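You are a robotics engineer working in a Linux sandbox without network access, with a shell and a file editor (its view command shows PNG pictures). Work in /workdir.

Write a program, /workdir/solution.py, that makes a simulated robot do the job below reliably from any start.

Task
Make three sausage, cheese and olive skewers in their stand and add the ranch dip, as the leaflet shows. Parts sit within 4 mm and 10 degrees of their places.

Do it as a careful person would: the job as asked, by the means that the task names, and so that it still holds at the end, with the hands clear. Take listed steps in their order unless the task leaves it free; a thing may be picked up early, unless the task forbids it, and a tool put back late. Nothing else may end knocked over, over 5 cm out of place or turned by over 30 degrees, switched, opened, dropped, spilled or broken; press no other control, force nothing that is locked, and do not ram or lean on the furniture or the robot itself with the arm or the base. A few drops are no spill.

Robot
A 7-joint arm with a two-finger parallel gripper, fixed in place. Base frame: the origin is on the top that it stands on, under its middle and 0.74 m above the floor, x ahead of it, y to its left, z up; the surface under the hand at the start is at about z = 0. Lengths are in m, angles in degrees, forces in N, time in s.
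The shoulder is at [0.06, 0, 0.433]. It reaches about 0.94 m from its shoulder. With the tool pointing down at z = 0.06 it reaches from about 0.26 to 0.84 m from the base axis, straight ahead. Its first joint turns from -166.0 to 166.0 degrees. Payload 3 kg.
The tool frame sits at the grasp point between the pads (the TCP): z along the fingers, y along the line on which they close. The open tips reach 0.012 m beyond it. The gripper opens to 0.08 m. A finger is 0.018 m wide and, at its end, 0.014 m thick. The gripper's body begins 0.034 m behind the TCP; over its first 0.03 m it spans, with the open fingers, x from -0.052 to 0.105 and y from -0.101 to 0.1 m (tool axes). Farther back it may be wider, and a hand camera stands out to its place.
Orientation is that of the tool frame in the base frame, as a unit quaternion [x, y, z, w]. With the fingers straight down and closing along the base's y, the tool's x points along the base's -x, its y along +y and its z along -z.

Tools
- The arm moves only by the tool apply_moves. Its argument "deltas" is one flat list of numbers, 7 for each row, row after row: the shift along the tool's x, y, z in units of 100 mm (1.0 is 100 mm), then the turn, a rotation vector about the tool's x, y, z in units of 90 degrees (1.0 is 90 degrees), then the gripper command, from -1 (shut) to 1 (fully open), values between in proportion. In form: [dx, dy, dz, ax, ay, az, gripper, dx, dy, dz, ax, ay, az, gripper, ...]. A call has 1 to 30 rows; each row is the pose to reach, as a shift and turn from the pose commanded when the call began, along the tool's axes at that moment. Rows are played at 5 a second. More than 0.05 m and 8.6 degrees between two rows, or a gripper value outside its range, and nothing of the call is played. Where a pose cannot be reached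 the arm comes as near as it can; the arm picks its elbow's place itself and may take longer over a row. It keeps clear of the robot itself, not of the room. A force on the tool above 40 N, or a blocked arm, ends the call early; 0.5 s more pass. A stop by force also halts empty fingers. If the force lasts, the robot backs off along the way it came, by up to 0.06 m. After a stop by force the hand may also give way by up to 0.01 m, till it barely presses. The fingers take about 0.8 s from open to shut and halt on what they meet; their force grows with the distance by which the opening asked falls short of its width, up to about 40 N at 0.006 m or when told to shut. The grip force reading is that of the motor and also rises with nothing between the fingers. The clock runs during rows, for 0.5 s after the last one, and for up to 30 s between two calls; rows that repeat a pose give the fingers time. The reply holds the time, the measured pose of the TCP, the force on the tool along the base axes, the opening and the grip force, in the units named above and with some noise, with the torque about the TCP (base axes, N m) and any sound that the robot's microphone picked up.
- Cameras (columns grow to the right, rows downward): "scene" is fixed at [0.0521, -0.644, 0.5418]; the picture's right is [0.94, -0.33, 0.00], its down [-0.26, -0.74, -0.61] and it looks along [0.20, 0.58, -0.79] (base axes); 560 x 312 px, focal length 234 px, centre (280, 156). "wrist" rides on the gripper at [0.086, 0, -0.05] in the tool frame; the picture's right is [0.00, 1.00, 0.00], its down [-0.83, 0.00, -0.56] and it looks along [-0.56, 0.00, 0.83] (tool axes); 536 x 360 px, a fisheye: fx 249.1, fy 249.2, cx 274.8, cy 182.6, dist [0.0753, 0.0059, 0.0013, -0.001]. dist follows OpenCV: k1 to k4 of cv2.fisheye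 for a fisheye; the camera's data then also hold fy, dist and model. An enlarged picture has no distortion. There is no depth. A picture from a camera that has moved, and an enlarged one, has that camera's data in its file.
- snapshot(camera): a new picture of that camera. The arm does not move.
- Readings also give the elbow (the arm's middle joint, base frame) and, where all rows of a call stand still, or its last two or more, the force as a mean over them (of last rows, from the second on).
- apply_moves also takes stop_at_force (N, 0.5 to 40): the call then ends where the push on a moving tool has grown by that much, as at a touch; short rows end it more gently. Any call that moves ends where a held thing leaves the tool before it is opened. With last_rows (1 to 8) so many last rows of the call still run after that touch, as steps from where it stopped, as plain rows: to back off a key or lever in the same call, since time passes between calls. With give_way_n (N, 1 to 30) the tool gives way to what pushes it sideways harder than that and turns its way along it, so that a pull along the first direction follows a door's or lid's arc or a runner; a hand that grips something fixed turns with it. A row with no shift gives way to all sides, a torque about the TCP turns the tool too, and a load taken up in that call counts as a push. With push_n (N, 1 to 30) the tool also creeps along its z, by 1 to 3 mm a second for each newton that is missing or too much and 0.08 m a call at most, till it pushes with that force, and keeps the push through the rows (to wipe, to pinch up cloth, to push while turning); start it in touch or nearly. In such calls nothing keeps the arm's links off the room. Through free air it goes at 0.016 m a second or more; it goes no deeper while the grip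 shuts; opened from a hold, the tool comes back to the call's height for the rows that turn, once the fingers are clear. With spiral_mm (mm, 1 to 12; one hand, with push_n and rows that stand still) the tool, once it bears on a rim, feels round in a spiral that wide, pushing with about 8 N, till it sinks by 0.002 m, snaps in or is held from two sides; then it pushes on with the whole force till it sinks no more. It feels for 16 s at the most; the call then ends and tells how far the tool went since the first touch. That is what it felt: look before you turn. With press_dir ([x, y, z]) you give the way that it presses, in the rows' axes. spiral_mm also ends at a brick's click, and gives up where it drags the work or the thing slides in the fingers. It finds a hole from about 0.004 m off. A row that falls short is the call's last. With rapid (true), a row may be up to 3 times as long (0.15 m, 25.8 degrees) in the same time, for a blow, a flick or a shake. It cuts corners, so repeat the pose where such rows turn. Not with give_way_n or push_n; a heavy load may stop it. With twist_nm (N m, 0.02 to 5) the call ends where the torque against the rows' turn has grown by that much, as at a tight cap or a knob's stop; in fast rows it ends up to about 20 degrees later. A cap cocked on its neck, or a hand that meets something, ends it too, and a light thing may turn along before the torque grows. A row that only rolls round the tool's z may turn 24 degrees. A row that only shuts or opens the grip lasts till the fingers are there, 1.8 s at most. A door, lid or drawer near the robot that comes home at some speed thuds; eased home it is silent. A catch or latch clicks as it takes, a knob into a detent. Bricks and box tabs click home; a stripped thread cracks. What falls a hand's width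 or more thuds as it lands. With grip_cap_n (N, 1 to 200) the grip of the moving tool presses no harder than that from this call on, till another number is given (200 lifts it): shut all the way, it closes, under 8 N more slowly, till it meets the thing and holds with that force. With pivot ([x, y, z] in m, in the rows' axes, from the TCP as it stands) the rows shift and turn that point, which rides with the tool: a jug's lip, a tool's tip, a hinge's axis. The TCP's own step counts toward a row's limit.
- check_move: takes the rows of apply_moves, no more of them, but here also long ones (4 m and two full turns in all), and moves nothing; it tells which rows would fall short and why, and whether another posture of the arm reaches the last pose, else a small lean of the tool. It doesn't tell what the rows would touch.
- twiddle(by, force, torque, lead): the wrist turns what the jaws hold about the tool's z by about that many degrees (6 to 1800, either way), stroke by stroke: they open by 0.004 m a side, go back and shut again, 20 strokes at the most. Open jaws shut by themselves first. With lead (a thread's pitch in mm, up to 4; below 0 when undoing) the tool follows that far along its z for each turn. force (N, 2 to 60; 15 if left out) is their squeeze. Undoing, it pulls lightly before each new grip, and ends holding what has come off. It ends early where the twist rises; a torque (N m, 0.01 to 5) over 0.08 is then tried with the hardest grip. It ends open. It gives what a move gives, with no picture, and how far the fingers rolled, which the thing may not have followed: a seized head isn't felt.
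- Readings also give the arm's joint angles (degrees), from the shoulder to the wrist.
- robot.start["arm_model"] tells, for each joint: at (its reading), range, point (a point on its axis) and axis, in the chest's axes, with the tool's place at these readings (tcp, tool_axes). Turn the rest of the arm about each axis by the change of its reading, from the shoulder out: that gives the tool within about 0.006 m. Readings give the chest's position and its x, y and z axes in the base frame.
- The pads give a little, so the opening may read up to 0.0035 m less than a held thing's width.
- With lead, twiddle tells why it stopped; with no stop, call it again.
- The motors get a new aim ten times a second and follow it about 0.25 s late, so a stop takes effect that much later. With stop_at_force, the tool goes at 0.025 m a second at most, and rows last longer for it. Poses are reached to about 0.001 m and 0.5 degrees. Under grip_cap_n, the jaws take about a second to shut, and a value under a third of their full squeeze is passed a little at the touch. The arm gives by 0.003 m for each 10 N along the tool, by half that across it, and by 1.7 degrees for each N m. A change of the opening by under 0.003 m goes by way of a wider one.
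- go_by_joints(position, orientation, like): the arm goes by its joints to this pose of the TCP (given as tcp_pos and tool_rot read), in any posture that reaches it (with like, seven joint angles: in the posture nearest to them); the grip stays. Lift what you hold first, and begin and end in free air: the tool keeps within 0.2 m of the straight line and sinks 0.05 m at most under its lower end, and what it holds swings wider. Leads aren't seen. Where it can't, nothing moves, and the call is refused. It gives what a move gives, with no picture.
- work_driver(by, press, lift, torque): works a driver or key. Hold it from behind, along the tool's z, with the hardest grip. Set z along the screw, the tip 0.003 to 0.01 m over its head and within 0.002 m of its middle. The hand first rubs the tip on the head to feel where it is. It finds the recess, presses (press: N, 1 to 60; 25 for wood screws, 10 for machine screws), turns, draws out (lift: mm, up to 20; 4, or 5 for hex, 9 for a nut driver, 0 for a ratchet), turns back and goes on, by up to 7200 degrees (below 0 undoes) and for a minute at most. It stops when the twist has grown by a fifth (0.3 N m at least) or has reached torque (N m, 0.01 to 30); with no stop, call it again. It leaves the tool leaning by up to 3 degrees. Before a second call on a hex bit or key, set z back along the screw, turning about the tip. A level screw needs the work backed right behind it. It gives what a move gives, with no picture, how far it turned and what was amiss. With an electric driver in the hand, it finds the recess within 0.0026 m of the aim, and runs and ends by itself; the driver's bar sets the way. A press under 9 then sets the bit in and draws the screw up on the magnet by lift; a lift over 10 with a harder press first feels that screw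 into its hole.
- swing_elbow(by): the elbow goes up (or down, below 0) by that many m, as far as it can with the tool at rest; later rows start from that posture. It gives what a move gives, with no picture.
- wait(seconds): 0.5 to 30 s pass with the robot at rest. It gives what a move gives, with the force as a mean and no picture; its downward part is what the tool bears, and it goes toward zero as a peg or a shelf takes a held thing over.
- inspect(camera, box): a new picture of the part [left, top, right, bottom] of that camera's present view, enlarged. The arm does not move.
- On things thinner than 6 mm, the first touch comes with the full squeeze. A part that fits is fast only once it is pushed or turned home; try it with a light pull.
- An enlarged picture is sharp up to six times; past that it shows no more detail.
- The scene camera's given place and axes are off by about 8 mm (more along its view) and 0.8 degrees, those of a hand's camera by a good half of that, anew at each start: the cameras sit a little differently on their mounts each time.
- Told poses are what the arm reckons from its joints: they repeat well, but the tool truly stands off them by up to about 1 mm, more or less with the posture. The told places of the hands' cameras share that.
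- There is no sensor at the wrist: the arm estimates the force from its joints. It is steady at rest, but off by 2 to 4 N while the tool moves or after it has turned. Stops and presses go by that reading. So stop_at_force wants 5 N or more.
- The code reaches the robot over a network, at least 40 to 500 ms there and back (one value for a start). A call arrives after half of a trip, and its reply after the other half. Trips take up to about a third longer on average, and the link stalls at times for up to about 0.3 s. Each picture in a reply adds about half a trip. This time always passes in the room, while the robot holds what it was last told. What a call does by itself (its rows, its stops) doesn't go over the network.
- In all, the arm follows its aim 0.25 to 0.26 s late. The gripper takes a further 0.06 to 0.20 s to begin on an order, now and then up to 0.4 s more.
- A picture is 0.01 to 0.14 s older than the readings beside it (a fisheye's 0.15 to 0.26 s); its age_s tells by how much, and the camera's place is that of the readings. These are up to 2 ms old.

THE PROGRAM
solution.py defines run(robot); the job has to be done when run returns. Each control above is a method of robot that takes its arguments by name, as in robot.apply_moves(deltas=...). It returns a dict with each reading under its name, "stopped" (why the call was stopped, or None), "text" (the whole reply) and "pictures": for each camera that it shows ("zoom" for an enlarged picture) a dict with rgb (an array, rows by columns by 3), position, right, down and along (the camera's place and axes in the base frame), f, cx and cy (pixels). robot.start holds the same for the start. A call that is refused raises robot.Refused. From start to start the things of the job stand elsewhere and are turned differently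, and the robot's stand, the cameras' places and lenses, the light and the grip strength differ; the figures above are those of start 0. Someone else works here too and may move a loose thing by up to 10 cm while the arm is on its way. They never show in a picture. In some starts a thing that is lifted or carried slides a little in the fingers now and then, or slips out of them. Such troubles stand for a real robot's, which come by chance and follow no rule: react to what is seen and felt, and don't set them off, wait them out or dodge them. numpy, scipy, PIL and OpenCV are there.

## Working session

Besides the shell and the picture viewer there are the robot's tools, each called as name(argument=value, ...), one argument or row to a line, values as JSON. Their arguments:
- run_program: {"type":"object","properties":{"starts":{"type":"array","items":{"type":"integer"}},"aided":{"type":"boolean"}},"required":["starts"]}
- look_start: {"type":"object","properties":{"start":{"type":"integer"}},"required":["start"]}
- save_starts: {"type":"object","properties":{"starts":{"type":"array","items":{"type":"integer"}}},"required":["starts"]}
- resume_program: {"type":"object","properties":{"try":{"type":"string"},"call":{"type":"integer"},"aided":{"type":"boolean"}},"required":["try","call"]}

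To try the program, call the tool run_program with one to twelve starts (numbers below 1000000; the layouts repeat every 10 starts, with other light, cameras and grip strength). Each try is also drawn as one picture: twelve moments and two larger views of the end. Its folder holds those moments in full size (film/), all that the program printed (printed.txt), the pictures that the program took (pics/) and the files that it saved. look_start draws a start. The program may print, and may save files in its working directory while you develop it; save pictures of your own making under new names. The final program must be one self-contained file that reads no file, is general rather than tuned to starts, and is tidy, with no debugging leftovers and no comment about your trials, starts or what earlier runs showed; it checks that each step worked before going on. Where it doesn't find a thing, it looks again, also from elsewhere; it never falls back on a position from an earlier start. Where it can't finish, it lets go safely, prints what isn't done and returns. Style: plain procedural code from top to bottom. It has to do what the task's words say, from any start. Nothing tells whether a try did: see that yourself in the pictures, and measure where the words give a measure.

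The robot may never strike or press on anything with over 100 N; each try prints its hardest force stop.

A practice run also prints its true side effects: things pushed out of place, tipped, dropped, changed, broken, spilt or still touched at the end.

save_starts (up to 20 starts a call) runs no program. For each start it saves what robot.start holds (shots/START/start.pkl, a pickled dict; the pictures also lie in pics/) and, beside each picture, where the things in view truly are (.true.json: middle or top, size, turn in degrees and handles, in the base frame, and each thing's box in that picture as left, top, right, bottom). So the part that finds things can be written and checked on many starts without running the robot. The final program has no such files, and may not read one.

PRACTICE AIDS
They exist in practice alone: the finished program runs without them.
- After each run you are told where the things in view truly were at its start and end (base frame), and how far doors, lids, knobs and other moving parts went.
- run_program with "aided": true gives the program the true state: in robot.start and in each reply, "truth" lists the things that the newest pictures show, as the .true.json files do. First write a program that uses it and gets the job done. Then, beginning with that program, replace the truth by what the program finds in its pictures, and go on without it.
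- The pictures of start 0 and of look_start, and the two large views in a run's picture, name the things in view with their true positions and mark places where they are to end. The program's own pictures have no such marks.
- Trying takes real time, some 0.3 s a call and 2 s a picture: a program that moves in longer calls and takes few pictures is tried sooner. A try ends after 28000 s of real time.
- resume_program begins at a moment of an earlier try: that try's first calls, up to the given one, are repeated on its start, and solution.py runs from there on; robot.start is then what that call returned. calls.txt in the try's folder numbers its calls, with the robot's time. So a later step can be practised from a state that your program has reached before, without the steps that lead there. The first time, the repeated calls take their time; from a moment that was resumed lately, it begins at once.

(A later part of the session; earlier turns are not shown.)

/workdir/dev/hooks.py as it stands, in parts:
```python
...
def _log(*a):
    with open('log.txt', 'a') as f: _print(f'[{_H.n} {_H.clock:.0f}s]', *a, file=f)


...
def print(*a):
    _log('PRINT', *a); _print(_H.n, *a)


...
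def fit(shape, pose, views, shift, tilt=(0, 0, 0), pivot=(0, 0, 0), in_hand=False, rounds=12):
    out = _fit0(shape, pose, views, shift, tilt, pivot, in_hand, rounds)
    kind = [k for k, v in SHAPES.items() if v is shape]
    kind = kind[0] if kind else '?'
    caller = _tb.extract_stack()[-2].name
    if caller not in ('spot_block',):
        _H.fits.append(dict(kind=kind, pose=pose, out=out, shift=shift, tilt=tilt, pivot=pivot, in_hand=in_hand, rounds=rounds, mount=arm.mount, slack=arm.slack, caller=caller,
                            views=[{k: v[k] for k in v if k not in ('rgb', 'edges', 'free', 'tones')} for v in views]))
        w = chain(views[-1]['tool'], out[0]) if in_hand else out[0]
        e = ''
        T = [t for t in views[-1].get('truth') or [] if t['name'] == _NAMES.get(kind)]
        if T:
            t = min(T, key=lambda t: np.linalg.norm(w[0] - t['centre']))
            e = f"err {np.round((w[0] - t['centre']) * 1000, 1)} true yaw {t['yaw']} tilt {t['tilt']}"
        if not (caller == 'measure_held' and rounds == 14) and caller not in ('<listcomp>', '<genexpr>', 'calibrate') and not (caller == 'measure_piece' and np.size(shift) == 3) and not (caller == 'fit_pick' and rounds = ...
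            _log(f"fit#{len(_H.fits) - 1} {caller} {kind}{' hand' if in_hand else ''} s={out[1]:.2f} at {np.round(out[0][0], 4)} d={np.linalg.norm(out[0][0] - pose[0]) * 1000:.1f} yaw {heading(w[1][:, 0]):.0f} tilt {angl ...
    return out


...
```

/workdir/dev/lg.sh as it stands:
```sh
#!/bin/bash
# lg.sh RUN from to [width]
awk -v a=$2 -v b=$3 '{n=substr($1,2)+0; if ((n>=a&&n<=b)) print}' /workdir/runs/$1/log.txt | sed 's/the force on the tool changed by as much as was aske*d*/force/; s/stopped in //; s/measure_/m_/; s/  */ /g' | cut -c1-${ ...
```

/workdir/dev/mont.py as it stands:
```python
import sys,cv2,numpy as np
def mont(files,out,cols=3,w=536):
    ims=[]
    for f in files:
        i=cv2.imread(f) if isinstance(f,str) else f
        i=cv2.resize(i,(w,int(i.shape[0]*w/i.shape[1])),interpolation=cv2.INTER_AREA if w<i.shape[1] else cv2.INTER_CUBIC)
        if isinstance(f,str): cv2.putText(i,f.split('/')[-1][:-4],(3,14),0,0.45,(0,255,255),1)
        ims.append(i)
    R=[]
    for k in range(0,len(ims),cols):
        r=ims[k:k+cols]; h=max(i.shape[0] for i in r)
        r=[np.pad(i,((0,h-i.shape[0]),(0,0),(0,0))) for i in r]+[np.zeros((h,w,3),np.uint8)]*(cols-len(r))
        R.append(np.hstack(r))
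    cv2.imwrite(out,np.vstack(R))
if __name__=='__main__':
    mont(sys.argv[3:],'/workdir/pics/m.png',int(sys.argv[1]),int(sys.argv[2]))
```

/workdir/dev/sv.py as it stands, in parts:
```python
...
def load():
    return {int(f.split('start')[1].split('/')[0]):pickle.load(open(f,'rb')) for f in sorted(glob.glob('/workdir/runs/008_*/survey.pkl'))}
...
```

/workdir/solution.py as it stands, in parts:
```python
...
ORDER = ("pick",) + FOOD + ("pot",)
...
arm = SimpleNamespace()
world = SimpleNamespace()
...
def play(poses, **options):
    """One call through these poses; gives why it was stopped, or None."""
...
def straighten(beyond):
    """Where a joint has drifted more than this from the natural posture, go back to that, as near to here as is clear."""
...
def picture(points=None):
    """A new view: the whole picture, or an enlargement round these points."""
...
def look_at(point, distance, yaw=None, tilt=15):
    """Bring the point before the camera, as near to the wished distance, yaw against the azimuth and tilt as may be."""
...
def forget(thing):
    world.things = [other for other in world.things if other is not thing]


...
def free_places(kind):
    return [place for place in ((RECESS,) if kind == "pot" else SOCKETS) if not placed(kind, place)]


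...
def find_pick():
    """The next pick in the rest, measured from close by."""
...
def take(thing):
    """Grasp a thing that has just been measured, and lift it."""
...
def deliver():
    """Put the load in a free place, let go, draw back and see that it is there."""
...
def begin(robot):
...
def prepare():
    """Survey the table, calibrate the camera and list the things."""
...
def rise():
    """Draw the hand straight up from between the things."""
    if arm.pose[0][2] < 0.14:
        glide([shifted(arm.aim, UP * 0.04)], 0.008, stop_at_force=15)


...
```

View /workdir/start0/pics/000_scene.png

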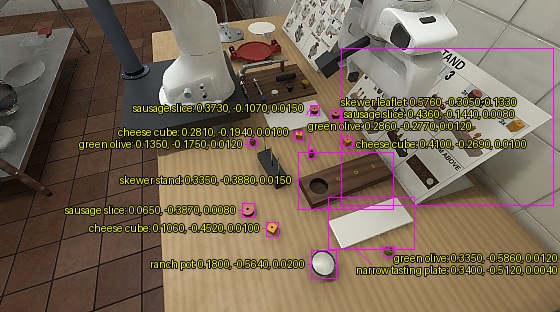

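```bash
cd /workdir && grep -h "PRINT\|calibrated" runs/015_start*/log.txt | cut -c1-140; dev/lg.sh 015_start26 30 160 170
```

```text
[34 78s] calibrated True [1.  1.3 0.3] [-0.37  0.04  0.21]
[50 124s] PRINT Trying again: the pick left the fingers.
[180 329s] PRINT Trying again: no pick was found.
[245 424s] PRINT Trying again: no pick was found.
[310 520s] PRINT Trying again: no pick was found.
[374 612s] PRINT Trying again: no pick was found.
[439 706s] PRINT Trying again: no pick was found.
[504 798s] PRINT Trying again: no pick was found.
[568 890s] PRINT Trying again: no pick was found.
[632 983s] PRINT Trying again: no pick was found.
[697 1077s] PRINT Trying again: no pick was found.
[761 1168s] PRINT Trying again: no pick was found.
[826 1260s] PRINT Trying again: no pick was found.
[891 1352s] PRINT Trying again: no pick was found.
[891 1352s] PRINT Stopped: a pick could not be put in its place.
[892 1355s] PRINT Not in place: 1 pick, 3 sausage, 3 cheese, 3 olive, 1 pot.
[34 77s] calibrated True [ 1.8  1.  -1.2] [-0.27 -0.04 -0.45]
[205 363s] PRINT Trying again: the cheese is not where it was.
[409 717s] PRINT The three skewers and the dip are in the stand.
[34 90s] calibrated True [ 2.  -1.5 -1.6] [-0.41 -0.2   0.38]
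[396 823s] PRINT The three skewers and the dip are in the stand.
[34 85s] calibrated True [ 3.7 -1.8 -4.3] [ 0.31 -0.02  0.35]
[107 242s] PRINT Trying again: the pick did not go into the socket.
[132 277s] PRINT Trying again: the pick did not go into the socket.
[144 312s] PRINT Trying again: the pick did not go into the socket.
[155 342s] PRINT Trying again: the pick did not go into the socket.
[308 630s] PRINT Trying again: the cheese did not go onto the pick.
[323 650s] PRINT Trying again: the cheese did not go onto the pick.
[475 926s] PRINT Trying again: the pot did not go into the recess.
[492 955s] PRINT The three skewers and the dip are in the stand.
[34 87s] calibrated True [  2.    1.4 -14.9] [ 0.51 -0.71  0.2 ]
[60 164s] PRINT Trying again: the pick did not go into the socket.
[80 212s] PRINT Trying again: the pick did not go into the socket.
[127 304s] PRINT Trying again: the pick did not go into the socket.
[416 807s] PRINT Trying again: the olive is not where it was.
[462 896s] PRINT Trying again: there is no room to put the pot in its place.
[479 933s] PRINT The three skewers and the dip are in the stand.
[34 85s] calibrated True [ 2.6  1.5 -7.3] [-0.03  0.42 -0.05]
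[397 757s] PRINT The three skewers and the dip are in the stand.
[34 83s] calibrated True [-1.3 -2.  -6.8] [-0.08 -0.06  0.26]
[391 716s] PRINT The three skewers and the dip are in the stand.
[35 83s] calibrated True [-1.1  3.5  4.6] [ 0.13 -0.46  0.62]
[120 217s] PRINT Trying again: the pick did not go into the socket.
[145 245s] PRINT Trying again: the pick did not go into the socket.
[446 742s] PRINT The three skewers and the dip are in the stand.
[34 87s] calibrated True [ 2. 1.4 -14.9] [ 0.51 -0.71 0.2 ]
[34 87s] things [('rest', 0.288, 0.162), ('pick', 0.249, 0.156), ('pick', 0.288, 0.162), ('pick', 0.328, 0.168), ('sausage', 0.305, 0.435), ('sausage', 0.162, 0.387), ('s
[35 105s] BY JOINTS [ 54. 6. 1. 171. 1. -7. -181.] [58.6, 6.6, -5.3, 171.0, -7.3, -7.7, -174.8] [0.253 0.278 0.168]
[39 114s] fit#12 m_block rest s=0.73 at [0.2879 0.1627 0.0117] d=1.2 yaw 8 tilt 0.0 err [-0.1 -0.3 -1.3] true yaw 8.0 tilt 0
[40 114s] fit#14 fit_pick tip s=0.49 at [0.328 0.1667 0.0564] d=0.1 yaw 8 tilt 2.1 err [-0. -0.3 -1.6] true yaw 8.0 tilt 2
[40 114s] GRASPS pick [0.328 0.167 0.056] 40 [[8.227, 10.0, 0.0], [23.227, 10.0, 0.0]]
[43 119s] fit#16 fit_pick tip s=0.48 at [0.3283 0.1669 0.0557] d=0.1 yaw 8 tilt 2.0 err [ 0.3 -0.1 -2.3] true yaw 8.0 tilt 2
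[43 119s] fit#17 take tip s=0.55 at [0.3282 0.167 0.0557] d=0.1 yaw 8 tilt 2.0 err [ 0.2 -0. -2.3] true yaw 8.0 tilt 2
[48 129s] fit#24 m_held ends hand s=0.48 at [-0.0056 -0.0008 0.0328] d=0.1 yaw 8 tilt 0.1 err [ 0.2 -0.4 -1.9] true yaw 8.0 tilt 0
[48 129s] TOOK pick [32.005, 0.317, 0.134, -23.607, 9.773, 0.028] [112.0, 36.5, -64.7, 156.4, 72.2, 41.4, -28.1] 0.0029
[51 136s] fit#25 m_block stand s=0.68 at [0.2366 0.2598 0.0144] d=0.7 yaw -178 tilt 0.0 err [-0.4 -0.2 -0.6] true yaw -178.0 tilt 0
[51 136s] OVER [-0.085 0.0006] [45.23, 0.37, 0.14, 16.762, 9.937, -0.054] [118.4, 35.8, -59.8, 149.3, 56.9, 36.8, -54.5]
[52 136s] fit#26 m_opening socket s=0.79 at [0.3215 0.2629 0.0294] d=0.4 yaw -178 tilt 0.0 
[54 136s] fit#33 m_held ends hand s=0.52 at [-0.0057 -0.0009 0.0328] d=0.0 yaw 62 tilt 0.3 err [-0.4 0.6 -1.8] true yaw 62.0 tilt 0
[57 144s] settle miss [-0. -0.2 0.2]
[58 146s] stop: row 7: force [0.3201, 0.2631, 0.1142] F [1.4, 0.6, 2.2] gap 0.0029
[60 164s] stop: row 4: force [0.3194, 0.2634, 0.111] F [0.3, 1.2, 1.8] gap 0.0029
[60 164s] PRINT Trying again: the pick did not go into the socket.
[62 170s] BY JOINTS [ 47. -3. -1. 151. -4. 41. -12.] [58.1, -2.6, -12.2, 150.8, -4.9, 41.0, -11.7] [0.336 0.281 0.251]
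[65 173s] fit#34 m_block stand s=0.65 at [0.2368 0.2596 0.0142] d=0.7 yaw -178 tilt 0.0 err [-0.2 -0.4 -0.8] true yaw -178.0 tilt 0
[65 173s] OVER [-0.085 0.0002] [45.372, 0.37, 0.141, 16.767, 9.881, 0.058] [56.3, 14.5, -9.4, 153.9, -0.5, 21.3, -14.7]
[66 173s] fit#35 m_opening socket s=0.78 at [0.3217 0.2627 0.0292] d=0.4 yaw -178 tilt 0.0 
[68 173s] fit#42 m_held ends hand s=0.56 at [-0.0056 -0.0009 0.0313] d=0.0 yaw 62 tilt 3.3 err [ 0.8 1.2 -3.4] true yaw 62.0 tilt 2
[71 182s] settle miss [0.3 0.3 0.1]
[72 184s] stop: row 8: force [0.3204, 0.262, 0.1112] F [1.2, 0.2, -0.3] gap 0.0029
[75 186s] fit#45 m_held ends hand s=0.57 at [-0.0053 -0.0009 0.0311] d=0.0 yaw 62 tilt 0.2 err [ 0.8 1.1 -2.2] true yaw 62.0 tilt 1
[77 191s] settle miss [-0.2 0.4 0.2]
[78 193s] stop: row 8: force [0.3199, 0.2622, 0.1115] F [-0.2, 2.8, 2.2] gap 0.0029
[80 212s] stop: row 4: force [0.32, 0.2607, 0.1084] F [-0.6, 1.7, 0.1] gap 0.0029
[80 212s] PRINT Trying again: the pick did not go into the socket.
[84 217s] fit#46 m_block stand s=0.64 at [0.2366 0.2595 0.0142] d=0.4 yaw -178 tilt 0.0 err [-0.4 -0.5 -0.8] true yaw -178.0 tilt 0
[84 217s] OVER [-0.085 0.0001] [45.231, 0.369, 0.139, 1.654, 7.016, -0.332] [54.1, 14.5, -7.3, 155.6, 4.8, 17.1, -4.6]
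[85 217s] fit#47 m_opening socket s=0.79 at [0.3217 0.2628 0.0292] d=0.5 yaw -178 tilt 0.0 
[87 217s] fit#54 m_held ends hand s=0.47 at [-0.0052 -0.0008 0.0307] d=0.0 yaw 47 tilt 1.1 err [ 1.7 1.7 -4.9] true yaw 47.0 tilt 1
[91 227s] settle miss [0.1 0.5 0.1]
[92 229s] stop: row 10: force [0.3201, 0.2631, 0.1084] F [1.4, 1.8, 0.9] gap 0.0029
[95 231s] fit#57 m_held ends hand s=0.50 at [-0.0038 -0.0009 0.0276] d=0.3 yaw 47 tilt 1.2 err [ 1.2 0.6 -1.7] true yaw 47.0 tilt 0
[96 235s] settle miss [0.1 0.4 0.2]
[97 237s] stop: row 7: force [0.3204, 0.2622, 0.1086] F [1.0, 0.1, 0.5] gap 0.0029
[98 243s] stop: row 10: it sank and bears again, or is held from two sides; [0.3226, 0.2623, 0.0861] F [-0.5, 0.3, 3.7] gap 0.0029
[100 246s] LET GO pick [0.3241 0.2629 0.0582] tcp z 0.0855
[102 248s] fit#59 fit_pick tip s=0.55 at [0.3222 0.2621 0.0595] d=0.0 yaw -178 tilt 0.1 err [ 0.2 -0.9 -1.5] true yaw 47.0 tilt 0
[105 252s] fit#60 m_block rest s=0.58 at [0.2883 0.1617 0.0116] d=1.1 yaw 8 tilt 0.0 err [ 0.3 -0.3 -1.4] true yaw 8.0 tilt 0
[106 252s] fit#62 fit_pick tip s=0.65 at [0.2886 0.1601 0.0565] d=0.0 yaw 8 tilt 2.2 err [-0.4 -0.9 -1.5] true yaw 8.0 tilt 2
[106 252s] GRASPS pick [0.289 0.16 0.057] 40 [[22.662, 10.0, 0.0], [37.662, 10.0, 0.0]]
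[109 256s] fit#64 fit_pick tip s=0.61 at [0.2889 0.1603 0.0561] d=0.1 yaw 8 tilt 2.2 err [-0.1 -0.7 -1.9] true yaw 8.0 tilt 2
[109 256s] fit#65 take tip s=0.59 at [0.289 0.1603 0.0561] d=0.1 yaw 8 tilt 2.2 err [-0. -0.7 -1.9] true yaw 8.0 tilt 2
[114 266s] fit#72 m_held ends hand s=0.52 at [-0.0061 -0.0009 0.0331] d=0.1 yaw 23 tilt 0.7 err [ 1. -0.4 -1.2] true yaw 8.0 tilt 1
[114 266s] TOOK pick [35.319, 0.28, 0.134, -12.622, 9.966, -0.106] [47.1, 8.8, -8.1, 168.4, 17.7, 13.0, -1.3] 0.0029
[117 274s] fit#73 m_block stand s=0.64 at [0.2368 0.2588 0.0144] d=1.3 yaw -178 tilt 0.0 err [-0.2 -1.2 -0.6] true yaw -178.0 tilt 0
[117 274s] OVER [-0.03 -0.0003] [51.691, 0.332, 0.142, 84.799, 10.441, 0.158] [62.4, 11.2, -14.5, 162.0, -45.3, 10.7, -43.4]
[118 274s] fit#74 m_opening socket s=0.79 at [0.2665 0.2598 0.0294] d=0.3 yaw -178 tilt 0.0 
[120 274s] fit#81 m_held ends hand s=0.54 at [-0.0063 -0.0009 0.0332] d=0.1 yaw 136 tilt 0.2 err [-1.5 -0.3 -1.5] true yaw 122.0 tilt 0
[124 283s] settle miss [-0.5 0.2 0.2]
[125 286s] stop: row 8: force [0.2666, 0.2597, 0.1145] F [-0.6, -0.4, 0.2] gap 0.0029
[127 304s] stop: row 3: force [0.2661, 0.2607, 0.1124] F [0.8, -1.3, 3.3] gap 0.0029
[127 304s] PRINT Trying again: the pick did not go into the socket.
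[131 309s] fit#82 m_block stand s=0.63 at [0.2372 0.2591 0.0145] d=0.7 yaw -178 tilt 0.0 err [ 0.2 -0.9 -0.5] true yaw -178.0 tilt 0
[131 309s] OVER [-0.03 -0.0001] [51.457, 0.331, 0.141, 85.297, 10.396, 0.075] [60.5, 11.3, -13.1, 161.9, -47.4, 10.7, -42.2]
[132 309s] fit#83 m_opening socket s=0.80 at [0.267 0.2601 0.0295] d=0.2 yaw -178 tilt 0.0 
[134 309s] fit#90 m_held ends hand s=0.59 at [-0.0062 -0.001 0.0321] d=0.1 yaw 137 tilt 2.2 err [-1.2 0.2 -2.3] true yaw 137.0 tilt 2
[138 318s] settle miss [-0.9 0.2 0.7]
[140 325s] LET GO pick [0.2661 0.2609 0.0578] tcp z 0.0903
[142 328s] fit#92 fit_pick tip s=0.60 at [0.2661 0.2584 0.0599] d=0.1 yaw -178 tilt 0.9 err [ 0.1 -0.6 -1.1] true yaw 137.0 tilt 1
[145 333s] fit#93 m_block rest s=0.76 at [0.2884 0.1618 0.0119] d=0.4 yaw 8 tilt 0.0 err [-0.6 -0.2 -1.1] true yaw 8.0 tilt 0
[146 333s] fit#95 fit_pick tip s=0.65 at [0.2493 0.155 0.0567] d=0.1 yaw 8 tilt 2.1 err [-0.7 -0. -1.3] true yaw 8.0 tilt 2
[146 333s] GRASPS pick [0.249 0.155 0.057] 40 [[37.658, 20.0, 0.0], [52.658, 20.0, 0.0]]
[149 338s] fit#97 fit_pick tip s=0.63 at [0.2493 0.1549 0.0581] d=0.3 yaw 8 tilt 2.2 err [-0.7 -0.1 0.1] true yaw 8.0 tilt 2
[149 338s] fit#98 take tip s=0.65 at [0.2494 0.155 0.0581] d=0.1 yaw 8 tilt 2.2 err [-0.6 -0. 0.1] true yaw 8.0 tilt 2
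[154 347s] fit#105 m_held ends hand s=0.38 at [-0.0111 -0.001 0.0312] d=0.3 yaw 38 tilt 0.2 err [-0.1 -0.4 0.8] true yaw 7.0 tilt 1
[154 347s] TOOK pick [39.611, 0.245, 0.137, -2.05, 20.182, 0.049] [50.8, 6.8, -10.0, 168.5, 5.5, 25.0, -2.4] 0.0029
[157 354s] fit#106 m_block stand s=0.57 at [0.2366 0.2585 0.0143] d=0.8 yaw -178 tilt 0.0 err [-0.4 -0.5 -0.7] true yaw -178.0 tilt 0
[157 354s] OVER [0.025 0.0002] [59.69, 0.299, 0.14, 62.16, 19.938, -0.154] [64.6, 9.5, -3.5, 162.2, -43.9, 24.6, -18.1]
[158 354s] fit#107 m_opening socket s=0.79 at [0.2115 0.2579 0.0293] d=0.2 yaw -178 tilt 0.0 
[160 354s] fit#114 m_held ends hand s=0.39 at [-0.0113 -0.0012 0.0308] d=0.3 yaw 122 tilt 0.3 err [-0.8 0.4 1.3] true yaw 91.0 tilt 1
```

```bash
cd /workdir && for r in runs/015_start2[1345789] runs/012_start2[024]; do echo == $r; awk '/OVER/{o=1} /TOOK (saus|che)/{exit} o&&/(m_held|measure_held|settle|stop:|LET GO|opening)/{print} /LET GO/{o=0}' $r/log.txt 2>/dev/null | sed 's/the force on the tool changed by as much as was aske*d*/force/; s/stopped in //; s/measure_/m_/; s/  */ /g; s/fit#[0-9]* //; s/true yaw [-0-9.]* //; s/ends hand //' | grep -v opening | cut -c1-120 | head -40; done 2>/dev/null | head -150
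```

```text
== runs/015_start21
[86 172s] m_held s=0.55 at [-0.0063 0.0002 0.0324] d=0.1 yaw 45 tilt 0.2 err [ 1.6 1.1 -1.6] tilt 0
[87 177s] settle miss [ 0.1 -0.1 -0.3]
[88 179s] stop: row 8: force [0.3969, 0.0634, 0.114] F [0.1, 0.0, -0.1] gap 0.0029
[89 196s] stop: row 10: it sank and bears again, or is held from two sides; [0.4002, 0.0649, 0.0904] F [1.5, -0.1, 0.8] 
[91 199s] LET GO pick [0.3994 0.0658 0.0583] tcp z 0.0912
[111 224s] m_held s=0.52 at [-0.0115 0.0001 0.0322] d=0.1 yaw -30 tilt 0.0 err [ 1.4 0.2 -1.6] tilt 0
[112 230s] settle miss [ 0.3 -0. 0.5]
[113 235s] stop: row 22: force [0.4371, 0.0236, 0.0928] F [-0.9, -1.1, 0.5] gap 0.0029
[114 236s] LET GO pick [0.4366 0.0241 0.0586] tcp z 0.0928
== runs/015_start23
[54 122s] m_held s=0.50 at [-0.006 0.0008 0.0331] d=0.0 yaw 5 tilt 0.3 err [ 0.5 0.4 -0.7] tilt 0
[55 127s] settle miss [ 0.3 -0.1 -0.2]
[56 132s] stop: row 22: force [0.3868, -0.0202, 0.0937] F [0.2, 1.0, -0.4] gap 0.0029
[57 134s] LET GO pick [ 0.3867 -0.0195 0.06 ] tcp z 0.0937
[78 162s] m_held s=0.40 at [-0.0057 0.0008 0.0331] d=0.2 yaw 50 tilt 0.3 err [-0.2 1.3 -0.9] tilt 1
[81 169s] settle miss [ 0.3 0.3 -0.2]
[82 174s] stop: row 22: force [0.422, 0.023, 0.0936] F [0.1, -0.5, -0.3] gap 0.0029
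[83 175s] LET GO pick [0.4216 0.0234 0.06 ] tcp z 0.0936
[103 201s] m_held s=0.48 at [-0.0111 0.0008 0.0324] d=0.2 yaw -10 tilt 0.1 err [ 0.5 1.1 -0.1] tilt 0
[107 209s] settle miss [0.6 0.3 0.8]
[108 214s] stop: row 21: force [0.4594, 0.0643, 0.0944] F [-0.3, -1.0, 3.3] gap 0.0029
[109 215s] LET GO pick [0.4583 0.0652 0.0602] tcp z 0.0944
== runs/015_start24
[54 142s] m_held s=0.54 at [-0.0002 0.0001 0.033 ] d=0.2 yaw -7 tilt 0.1 err [ 2.3 0.6 -1.3] tilt 1
[58 152s] settle miss [0.7 0.2 0.2]
[59 158s] stop: row 22: force [0.3486, -0.2502, 0.0922] F [-0.1, -0.3, 0.5] gap 0.0029
[60 160s] LET GO pick [ 0.3495 -0.2501 0.0592] tcp z 0.0921
[81 193s] m_held s=0.53 at [-0.0056 0.0001 0.0345] d=0.2 yaw -67 tilt 0.3 err [ 0.1 -1.6 -0.7] tilt 0
[82 200s] settle miss [-0.1 -0.1 0. ]
[83 205s] stop: row 22: force [0.3417, -0.305, 0.0945] F [0.3, 1.0, 0.2] gap 0.0029
[84 207s] LET GO pick [ 0.3418 -0.3046 0.0595] tcp z 0.0944
[104 237s] m_held s=0.53 at [-0.006 0.0001 0.0346] d=0.2 yaw -68 tilt 0.2 err [ 0. -0.7 -0.8] tilt 0
[108 247s] settle miss [ 0.2 0.5 -0.1]
[110 254s] LET GO pick [ 0.3345 -0.3592 0.0599] tcp z 0.0936
== runs/015_start25
[54 134s] m_held s=0.57 at [-0.001 0.001 0.0331] d=0.1 yaw -12 tilt 0.1 err [ 0.9 0.4 -1. ] tilt 1
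[55 139s] settle miss [0.1 0.1 0.4]
[56 144s] stop: row 22: force [0.3236, -0.2048, 0.0932] F [-2.6, 1.3, 0.6] gap 0.0029
[57 146s] LET GO pick [ 0.3243 -0.2039 0.0601] tcp z 0.0932
[78 175s] m_held s=0.56 at [-0.0066 0.001 0.0322] d=0.1 yaw -72 tilt 0.2 err [ 0.6 0.8 -0.3] tilt 1
[79 181s] settle miss [ 0.3 0. -0.2]
[80 186s] stop: row 22: force [0.3263, -0.2594, 0.093] F [1.9, 1.7, 0.4] gap 0.0029
[81 188s] LET GO pick [ 0.3275 -0.2595 0.0602] tcp z 0.0929
[101 213s] m_held s=0.57 at [-0.0065 0.0011 0.0326] d=0.1 yaw -72 tilt 0.2 err [ 1.8 -0.8 -2.3] tilt 0
[105 223s] settle miss [ 0.5 -0.3 0.2]
[106 225s] stop: row 7: force [0.3297, -0.314, 0.1138] F [-1.1, 0.3, -0.1] gap 0.0029
[114 247s] m_held s=0.57 at [-0.0073 0.0011 0.0322] d=0.0 yaw -72 tilt 2.6 err [ 1.4 -2. -3.1] tilt 1
[115 252s] settle miss [-0.2 0.1 0.4]
[116 255s] stop: row 9: force [0.3285, -0.3127, 0.1123] F [-0.9, -0.7, -0.8] gap 0.0029
[119 257s] m_held s=0.57 at [-0.0071 0.0011 0.032 ] d=0.1 yaw -72 tilt 0.3 err [ 2.1 -2.1 -2.7] tilt 1
[121 262s] settle miss [-0.1 -0.5 -0.1]
[122 264s] stop: row 8: force [0.3283, -0.3128, 0.1123] F [-0.3, -0.2, 1.6] gap 0.0029
[125 266s] m_held s=0.56 at [-0.0068 0.0011 0.0319] d=0.0 yaw -72 tilt 0.4 err [ 1.1 -2.2 -2.4] tilt 1
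[128 272s] settle miss [ 0.2 0.3 -0. ]
[129 275s] stop: row 9: force [0.3287, -0.3128, 0.1123] F [-0.4, 0.2, 0.4] gap 0.0029
[132 277s] m_held s=0.57 at [-0.0061 0.0011 0.0314] d=0.1 yaw -72 tilt 0.5 err [ 1.2 -1.2 -1.9] tilt 1
[140 285s] m_held s=0.58 at [-0.0062 0.0011 0.0315] d=0.1 yaw -72 tilt 0.1 err [ 1.7 -1.3 -2.5] tilt 1
[142 292s] settle miss [0.1 0.3 0. ]
[143 294s] stop: row 7: force [0.3288, -0.3134, 0.1121] F [-0.2, 0.3, 0.2] gap 0.0029
[151 316s] m_held s=0.58 at [-0.0061 0.0011 0.0304] d=0.0 yaw -72 tilt 1.1 err [ 1.5 -2.2 -2.3] tilt 0
[152 322s] settle miss [ 0. 0.5 -1.4]
[153 324s] stop: row 7: force [0.3283, -0.3127, 0.1111] F [0.9, -0.1, 1.6] gap 0.0029
[155 342s] stop: row 3: force [0.3288, -0.3132, 0.1094] F [0.1, 0.1, -1.3] gap 0.0029
[162 347s] m_held s=0.57 at [-0.0058 0.0011 0.029 ] d=0.1 yaw -72 tilt 1.0 err [ 1.2 -2. -3. ] tilt 0
[165 355s] settle miss [-0. -0.1 -0. ]
[166 357s] stop: row 8: force [0.3289, -0.313, 0.1094] F [1.3, -1.8, 0.8] gap 0.0029
[167 373s] stop: row 10: it sank and bears again, or is held from two sides; [0.3289, -0.3182, 0.0861] F [1.1, 0.9, 1.2]
[169 376s] LET GO pick [ 0.331 -0.3202 0.0575] tcp z 0.0869
== runs/015_start27
[54 132s] m_held s=0.48 at [-0.0061 0.0003 0.0322] d=0.1 yaw -30 tilt 0.1 err [ 1.6 -0.3 -1. ] tilt 0
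[55 138s] settle miss [-0. 0.4 0.2]
[57 145s] LET GO pick [ 0.3261 -0.1851 0.0594] tcp z 0.0911
[78 175s] m_held s=0.52 at [-0.0066 0.0003 0.033 ] d=0.1 yaw -60 tilt 0.2 err [ 1. -0. -0.6] tilt 0
[79 181s] settle miss [-0.3 -0.3 0.3]
[80 186s] stop: row 21: force [0.3261, -0.2397, 0.0939] F [-0.7, -2.3, 2.0] gap 0.0028
[81 188s] LET GO pick [ 0.3265 -0.24 0.0602] tcp z 0.0939
[101 214s] m_held s=0.51 at [-0.0065 0.0003 0.0327] d=0.0 yaw -60 tilt 0.1 err [ 1.5 -0.3 -1.7] tilt 0
[102 220s] settle miss [-0.1 -0.2 -0. ]
[104 226s] LET GO pick [ 0.3266 -0.2953 0.0594] tcp z 0.0914
== runs/015_start28
[54 130s] m_held s=0.49 at [-0.0001 -0.0004 0.0343] d=0.0 yaw -0 tilt 0.2 err [ 1.2 0.1 -1.1] tilt 0
[55 135s] settle miss [-0.2 0.1 -0.5]
[56 140s] stop: row 22: force [0.3253, -0.2341, 0.094] F [1.0, 0.8, 0.4] gap 0.0029
[57 141s] LET GO pick [ 0.3255 -0.2346 0.0597] tcp z 0.094
[78 169s] m_held s=0.55 at [-0.006 -0.0004 0.0334] d=0.0 yaw -75 tilt 0.1 err [ 0.7 -1.7 -1.7] tilt 0
[79 174s] settle miss [-0.2 0.2 0.4]
[80 179s] stop: row 23: force [0.326, -0.2905, 0.093] F [1.5, 2.4, 0.9] gap 0.0029
[81 181s] LET GO pick [ 0.3257 -0.2906 0.0591] tcp z 0.093
[101 206s] m_held s=0.53 at [-0.0054 -0.0004 0.0338] d=0.2 yaw -60 tilt 0.2 err [ 1. -2.1 -2.2] tilt 1
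[103 212s] settle miss [ 0.1 -0.4 0.1]
[104 218s] stop: row 23: force [0.3262, -0.3454, 0.0926] F [-0.4, 0.6, 1.5] gap 0.0029
[105 219s] LET GO pick [ 0.3256 -0.3451 0.0584] tcp z 0.0926
== runs/015_start29
[53 121s] m_held s=0.53 at [-0.0007 0.0002 0.0342] d=0.1 yaw -48 tilt 0.2 err [0.7 1.5 0.4] tilt 1
[54 126s] settle miss [-0.1 -0.3 0.6]
[55 131s] stop: row 21: force [0.032, -0.4638, 0.095] F [0.7, -0.5, 0.7] gap 0.0028
[56 132s] LET GO pick [ 0.0322 -0.4639 0.0608] tcp z 0.0949
[76 156s] m_held s=0.44 at [0.0001 0.0002 0.0408] d=0.1 yaw -63 tilt 2.8 err [1.1 1.1 0.3] tilt 2
[79 162s] settle miss [-0.1 -0. -0.2]
[80 167s] stop: row 21: force [0.0059, -0.4162, 0.1012] F [1.7, 0.1, 0.1] gap 0.0025
[81 168s] LET GO pick [ 0.006 -0.416 0.0604] tcp z 0.101
[101 192s] m_held s=0.33 at [-0.0045 0.0005 0.0361] d=0.6 yaw -63 tilt 1.2 err [0.9 1.3 4.7] tilt 2
[102 197s] settle miss [ 0.4 -0.2 0.7]
[103 198s] stop: row 3: force [-0.02, -0.3683, 0.124] F [0.6, -0.1, 0.0] gap 0.0025
[106 200s] m_held s=0.36 at [-0.005 0.0006 0.0359] d=0.1 yaw -63 tilt 0.5 err [1.7 0.6 5.1] tilt 2
[109 206s] settle miss [-0.1 -0. 0.6]
[110 207s] stop: row 3: force [-0.0201, -0.3681, 0.124] F [0.7, 0.5, -0.6] gap 0.0025
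[113 209s] m_held s=0.36 at [-0.0052 0.0006 0.0364] d=0.0 yaw -63 tilt 1.1 err [ 1.5 -0.2 4.7] tilt 2
[116 214s] settle miss [-0.4 -0.3 0.1]
[117 215s] stop: row 4: force [-0.0211, -0.3672, 0.124] F [0.1, -0.4, -0.4] gap 0.0025
[120 217s] m_held s=0.34 at [-0.0056 0.0006 0.0364] d=0.0 yaw -63 tilt 0.6 err [ 2.5 -0.2 4.6] tilt 3
[127 221s] m_held s=0.33 at [-0.0056 0.0006 0.0362] d=0.0 yaw -63 tilt 0.3 err [2.1 0.7 5.3] tilt 3
[128 226s] settle miss [-0.1 -0.3 0.2]
[129 227s] stop: row 4: force [-0.0212, -0.3665, 0.124] F [0.2, 0.1, -0.4] gap 0.0025
[132 229s] m_held s=0.32 at [-0.0063 0.0007 0.0375] d=0.1 yaw -63 tilt 0.4 err [2.2 0.1 3.9] tilt 3
[134 233s] settle miss [0.4 0.2 0.3]
[135 235s] stop: row 4: force [-0.0211, -0.3663, 0.124] F [0.4, 0.5, 1.3] gap 0.0025
[138 237s] m_held s=0.37 at [-0.0063 0.001 0.0364] d=0.0 yaw -63 tilt 1.0 err [ 2.2 -0.1 5.1] tilt 3
[141 242s] settle miss [-0.4 0.1 -0.1]
[142 243s] stop: row 4: force [-0.0224, -0.3655, 0.1239] F [1.0, -0.1, 0.6] gap 0.0025
[145 245s] m_held s=0.32 at [-0.0075 0.0009 0.0408] d=0.1 yaw -63 tilt 1.6 err [ 3. -1.1 0.3] tilt 4
[151 248s] m_held s=0.35 at [-0.0074 0.0009 0.0406] d=0.1 yaw -63 tilt 0.4 err [ 2.8 -1.3 0.4] tilt 2
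[152 252s] settle miss [-0.2 0.4 0.3]
[153 257s] stop: row 22: force [-0.0219, -0.3656, 0.102] F [-0.7, -1.2, 0.4] gap 0.0025
[154 259s] LET GO pick [-0.0196 -0.3669 0.0608] tcp z 0.1019
== runs/012_start20
== runs/012_start22
== runs/012_start24
```

```bash
cd /workdir && python3 dev/ov.py 015_start26 3 520 26 33 74 81
```

```text
(no output)
```

View /workdir/pics/m.png

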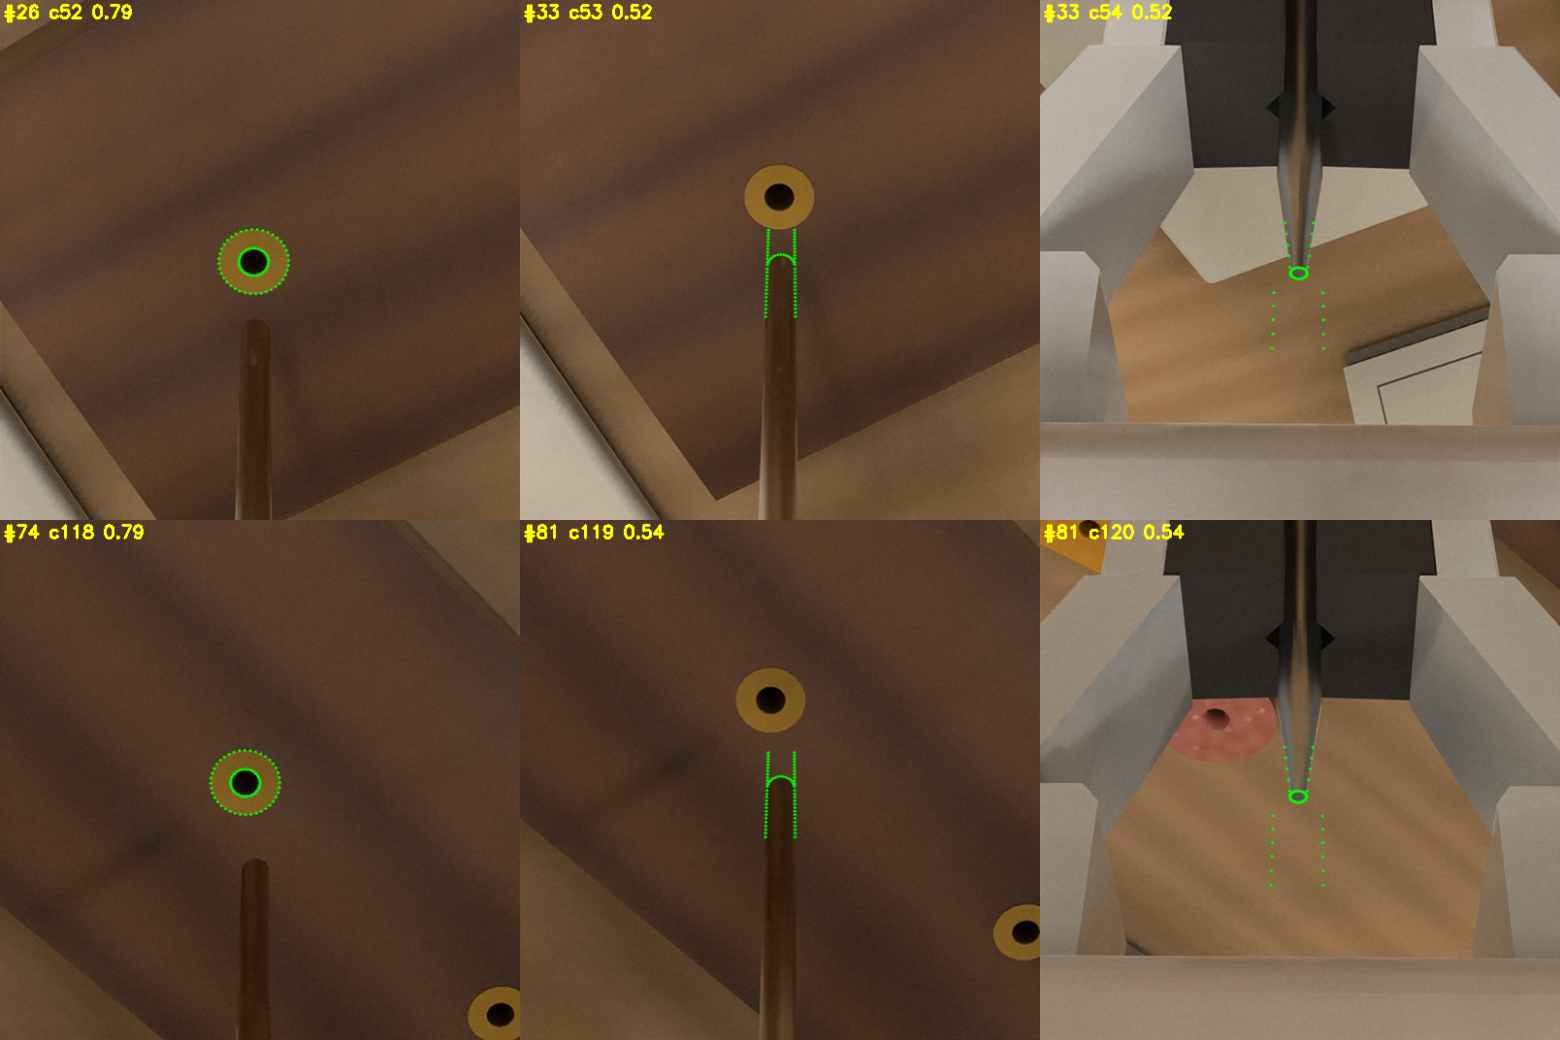

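```bash
cd /workdir && dev/lg.sh 015_start21 34 70 200; ls runs/015_start21 runs/015_start21/film; sed -n 44,56p runs/015_start21/calls.txt | cut -c1-200; cat runs/012_start21/printed.txt | grep -i -n "left\|slip" | head; ls runs/015_start21/pics | head -80 | tr '\n' ' '
```

```text
[34 78s] calibrated True [1. 1.3 0.3] [-0.37 0.04 0.21]
[34 78s] things [('rest', 0.307, -0.124), ('pick', 0.329, -0.157), ('pick', 0.307, -0.124), ('pick', 0.285, -0.091), ('sausage', 0.472, 0.13), ('sausage', 0.422, 0.172), ('sausage', 0.217, 0.047), ('c
[35 94s] BY JOINTS [ 1. 11. -0. 157. -0. 2. -180.] [1.1, 11.2, -0.5, 156.8, -1.3, 2.1, -178.5] [0.485 0.006 0.179]
[39 103s] fit#12 m_block rest s=0.64 at [ 0.3064 -0.1221 0.0118] d=2.3 yaw 124 tilt 0.0 err [ 0.4 -0.1 -1.2] true yaw -57.0 tilt 0
[40 103s] fit#14 fit_pick tip s=0.53 at [ 0.3274 -0.1565 0.0555] d=0.3 yaw 124 tilt 1.9 err [ 1.4 0.5 -2.5] true yaw -57.0 tilt 2
[40 103s] GRASPS pick [ 0.327 -0.157 0.055] 40 [[303.667, 10.0, 0.0], [318.667, 10.0, 0.0]]
[43 109s] fit#16 fit_pick tip s=0.48 at [ 0.328 -0.1568 0.0536] d=0.1 yaw 124 tilt 1.9 err [ 2. 0.2 -4.4] true yaw -57.0 tilt 2
[43 109s] fit#17 take tip s=0.44 at [ 0.3282 -0.1572 0.0536] d=0.4 yaw 124 tilt 1.9 err [ 2.2 -0.2 -4.4] true yaw -57.0 tilt 2
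[48 118s] fit#24 m_held ends hand s=0.49 at [-0.0051 0.0002 0.0303] d=0.0 yaw -56 tilt 0.5 err [ 2. -0.9 -2. ] true yaw -56.0 tilt 0
[48 118s] TOOK pick [-30.189, 0.312, 0.132, -26.248, 10.115, 0.17] [38.3, 25.8, -55.5, 158.2, 63.9, 31.2, -21.6] 0.0029
[50 124s] stop: row 16: the held thing left the tool; the commanded pose is [0.3978, 0.0411, 0.1371] F [-0.3, -0.1, 2.0] gap 0.0
[50 124s] PRINT Trying again: the pick left the fingers.
[52 130s] BY JOINTS [ 9. 4. -2. 160. -12. 25. -17.] [12.0, 3.9, -4.6, 160.5, -10.7, 24.9, -18.1] [0.398 0.041 0.177]
[55 132s] fit#25 m_block rest s=0.63 at [ 0.3067 -0.1224 0.011 ] d=0.9 yaw 124 tilt 0.0 err [ 0.7 -0.4 -2. ] true yaw -56.0 tilt 0
[56 132s] fit#27 fit_pick tip s=0.04 at [0.3977 0.0412 0.0099] d=0.0 yaw -0 tilt 0.4 err [ 39.7 36.2 -15.1] true yaw -171.0 tilt 78
[60 137s] fit#28 m_block rest s=0.61 at [ 0.3074 -0.122 0.0121] d=0.8 yaw 124 tilt 0.0 err [ 1.4 -0. -0.9] true yaw -56.0 tilt 0
[63 142s] fit#29 m_block rest s=0.63 at [ 0.3066 -0.1225 0.0112] d=1.3 yaw 124 tilt 0.0 err [ 0.6 -0.5 -1.8] true yaw -56.0 tilt 0
[64 142s] fit#31 fit_pick tip s=0.03 at [0.3981 0.0409 0.0102] d=0.0 yaw 0 tilt 0.9 err [ 40.1 35.9 -14.8] true yaw -171.0 tilt 78
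[68 146s] fit#32 m_block rest s=0.66 at [ 0.3074 -0.1222 0.012 ] d=0.8 yaw 124 tilt 0.0 err [ 1.4 -0.2 -1. ] true yaw -56.0 tilt 0
runs/015_start21:
calls.txt
film
film.png
fits.pkl
log.txt
pics
printed.txt
solution.py

runs/015_start21/film:
00_0s.png
01_68s.png
02_109s.png
03_161s.png
04_249s.png
05_313s.png
06_446s.png
07_556s.png
08_760s.png
09_1049s.png
10_1164s.png
11_1355s.png
44 114.2 s apply_moves
45 115.8 s apply_moves
46 118.2 s apply_moves
47 118.3 s inspect
48 118.5 s inspect
49 120.6 s check_move
50 124.4 s apply_moves
51 127.0 s apply_moves
52 129.9 s go_by_joints
53 130.0 s check_move
54 132.4 s apply_moves
55 132.5 s inspect
56 133.1 s inspect
000_scene.json 000_scene.png 000_wrist.json 000_wrist.png 002_wrist.json 002_wrist.png 005_wrist.json 005_wrist.png 007_wrist.json 007_wrist.png 009_wrist.json 009_wrist.png 012_wrist.json 012_wrist.png 014_wrist.json 014_wrist.png 016_wrist.json 016_wrist.png 019_wrist.json 019_wrist.png 023_zoom.json 023_zoom.png 027_zoom.json 027_zoom.png 030_zoom.json 030_zoom.png 034_zoom.json 034_zoom.png 037_zoom.json 037_zoom.png 041_zoom.json 041_zoom.png 048_zoom.json 048_zoom.png 049_zoom.json 049_zoom.png 053_zoom.json 053_zoom.png 058_zoom.json 058_zoom.png 059_zoom.json 059_zoom.png 068_zoom.json 068_zoom.png 069_zoom.json 069_zoom.png 072_wrist.json 072_wrist.png 073_zoom.json 073_zoom.png 077_zoom.json 077_zoom.png 078_zoom.json 078_zoom.png 081_wrist.json 081_wrist.png 082_zoom.json 082_zoom.png 086_zoom.json 086_zoom.png 087_zoom.json 087_zoom.png 090_zoom.json 090_zoom.png 095_zoom.json 095_zoom.png 096_zoom.json 096_zoom.png 100_zoom.json 100_zoom.png 101_zoom.json 101_zoom.png 102_zoom.json 102_zoom.png 103_zoom.json 103_zoom.png 111_zoom.json 111_zoom.png 114_zoom.json 114_zoom.png 
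```

```bash
cd /workdir && python3 dev/mont.py 2 760 runs/015_start21/pics/072_wrist.png runs/015_start21/pics/081_wrist.png runs/015_start21/pics/069_zoom.png runs/015_start21/film/03_161s.png
```

```text
(no output)
```

View /workdir/pics/m.png

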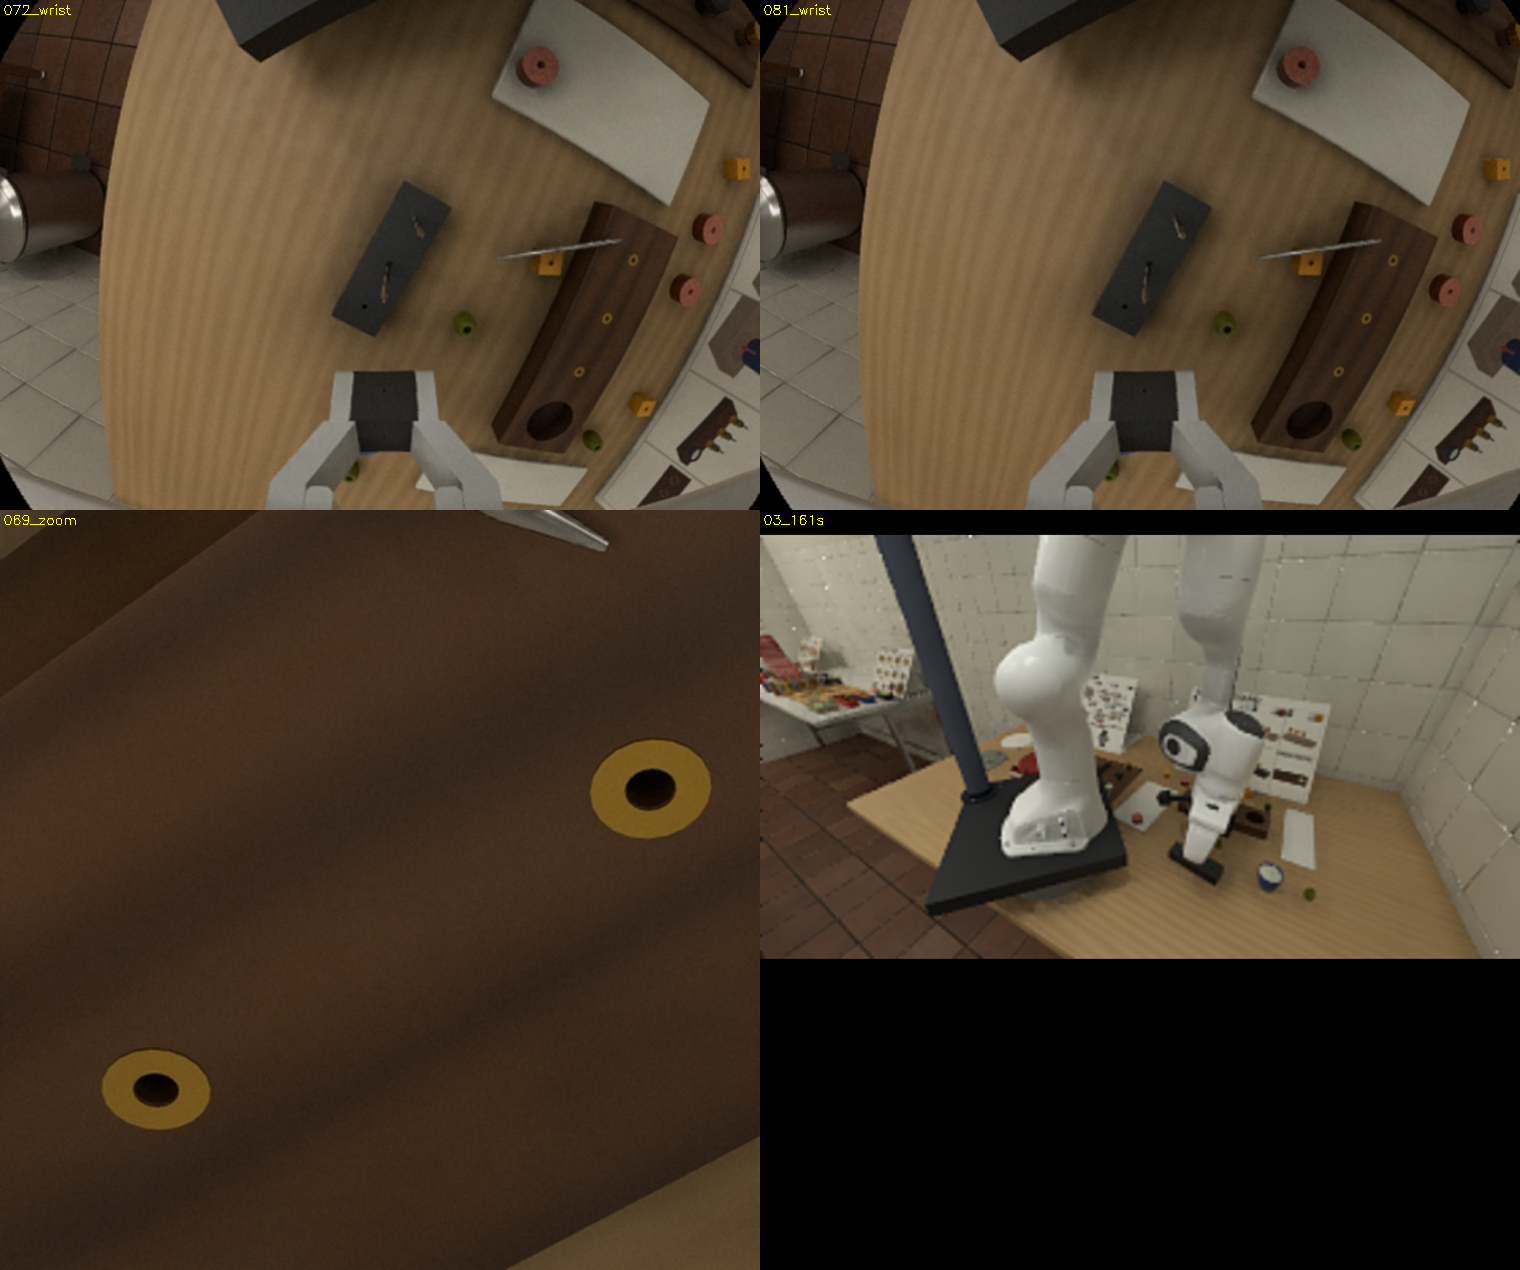

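```bash
cd /workdir && cat > dev/build.py <<'EOF'
import sys,glob
s=''.join(open(f).read().rstrip('\n')+'\n\n\n' for f in sorted(glob.glob('/workdir/src/*.py'))).rstrip('\n')+'\n'
if 'final' not in sys.argv:
    s+=open('/workdir/dev/hooks.py').read()
    for x in sys.argv[1:]: s+='\n\n'+open(f'/workdir/dev/{x}.py').read()
open('/workdir/solution.py','w').write(s); compile(s,'solution.py','exec'); print(len(s.split('\n')),'lines')
EOF
cat > dev/x_inject.py <<'EOF'
# ---- dev: open the fingers in mid-carry
_DROP = SimpleNamespace(kinds=ORDER[:4], done=[], rng=None, chance=1.0, limit=99)
_glide0 = glide


def glide(path, step=0.04, **options):
    callers = [f.name for f in _tb.extract_stack()]
    if arm.load and arm.load.kind in _DROP.kinds and 'carry_over' in callers and 'travel' in callers and 'look_at' not in callers and len(_DROP.done) < _DROP.limit:
        key = (arm.load.kind, len(free_places(arm.load.kind)))
        if _DROP.rng is None: _DROP.rng = np.random.default_rng(int(abs(arm.mount[0][0]) * 1e7))
        if key not in _DROP.done or getattr(_DROP, 'always', False):
            _DROP.done.append(key)
            if _DROP.rng.random() < _DROP.chance:
                cut = max(1, int(_DROP.rng.uniform(0.1, 0.85) * len(path)))
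                _glide0(path[:cut], step)
                thing, arm.load = arm.load, None
                arm.opening = min(arm.gap + 0.015, 0.08)
                _glide0(path[cut:cut + 2] or path[-1:], step)
                _log('INJECTED DROP', thing.kind, np.round(arm.pose[0], 3))
                arm.load, arm.opening = thing, 0
                play([arm.aim] * 6)
    return _glide0(path, step, **options)
EOF
cat > dev/x_dropdata.py <<'EOF'
def _run0(robot):
    begin(robot); prepare(); _DROP.always = True
    data = []
    for k in range(3):
        try:
            straighten(25)
            thing = find_pick(); take(thing); deliver()
        except Trouble as why:
            print(why)
        if arm.load: break
        forget(thing); rise(); straighten(15)
        spot, views = thing.pose[0], []
        for yaw, tilt in ((-60, 10), (0, 30), (60, 10), (180, 10)):
            look_at(spot, 0.28, yaw, tilt)
            views.append(picture())
        data.append(dict(spot=spot, views=views, things=[(t.kind, t.pose) for t in world.things]))
        T = [t for v in views for t in v['truth'] if t['name'] == 'steel pick' and t['tilt'] > 10]
        print(np.round(spot, 3), sorted({(tuple(t['centre']), t['yaw'], t['tilt']) for t in T}))
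    _pickle.dump(dict(data=data, mount=arm.mount, colour=world.table_colour), open('drops.pkl', 'wb'))
EOF
python3 dev/build.py x_inject x_dropdata
```

```text
1598 lines
```

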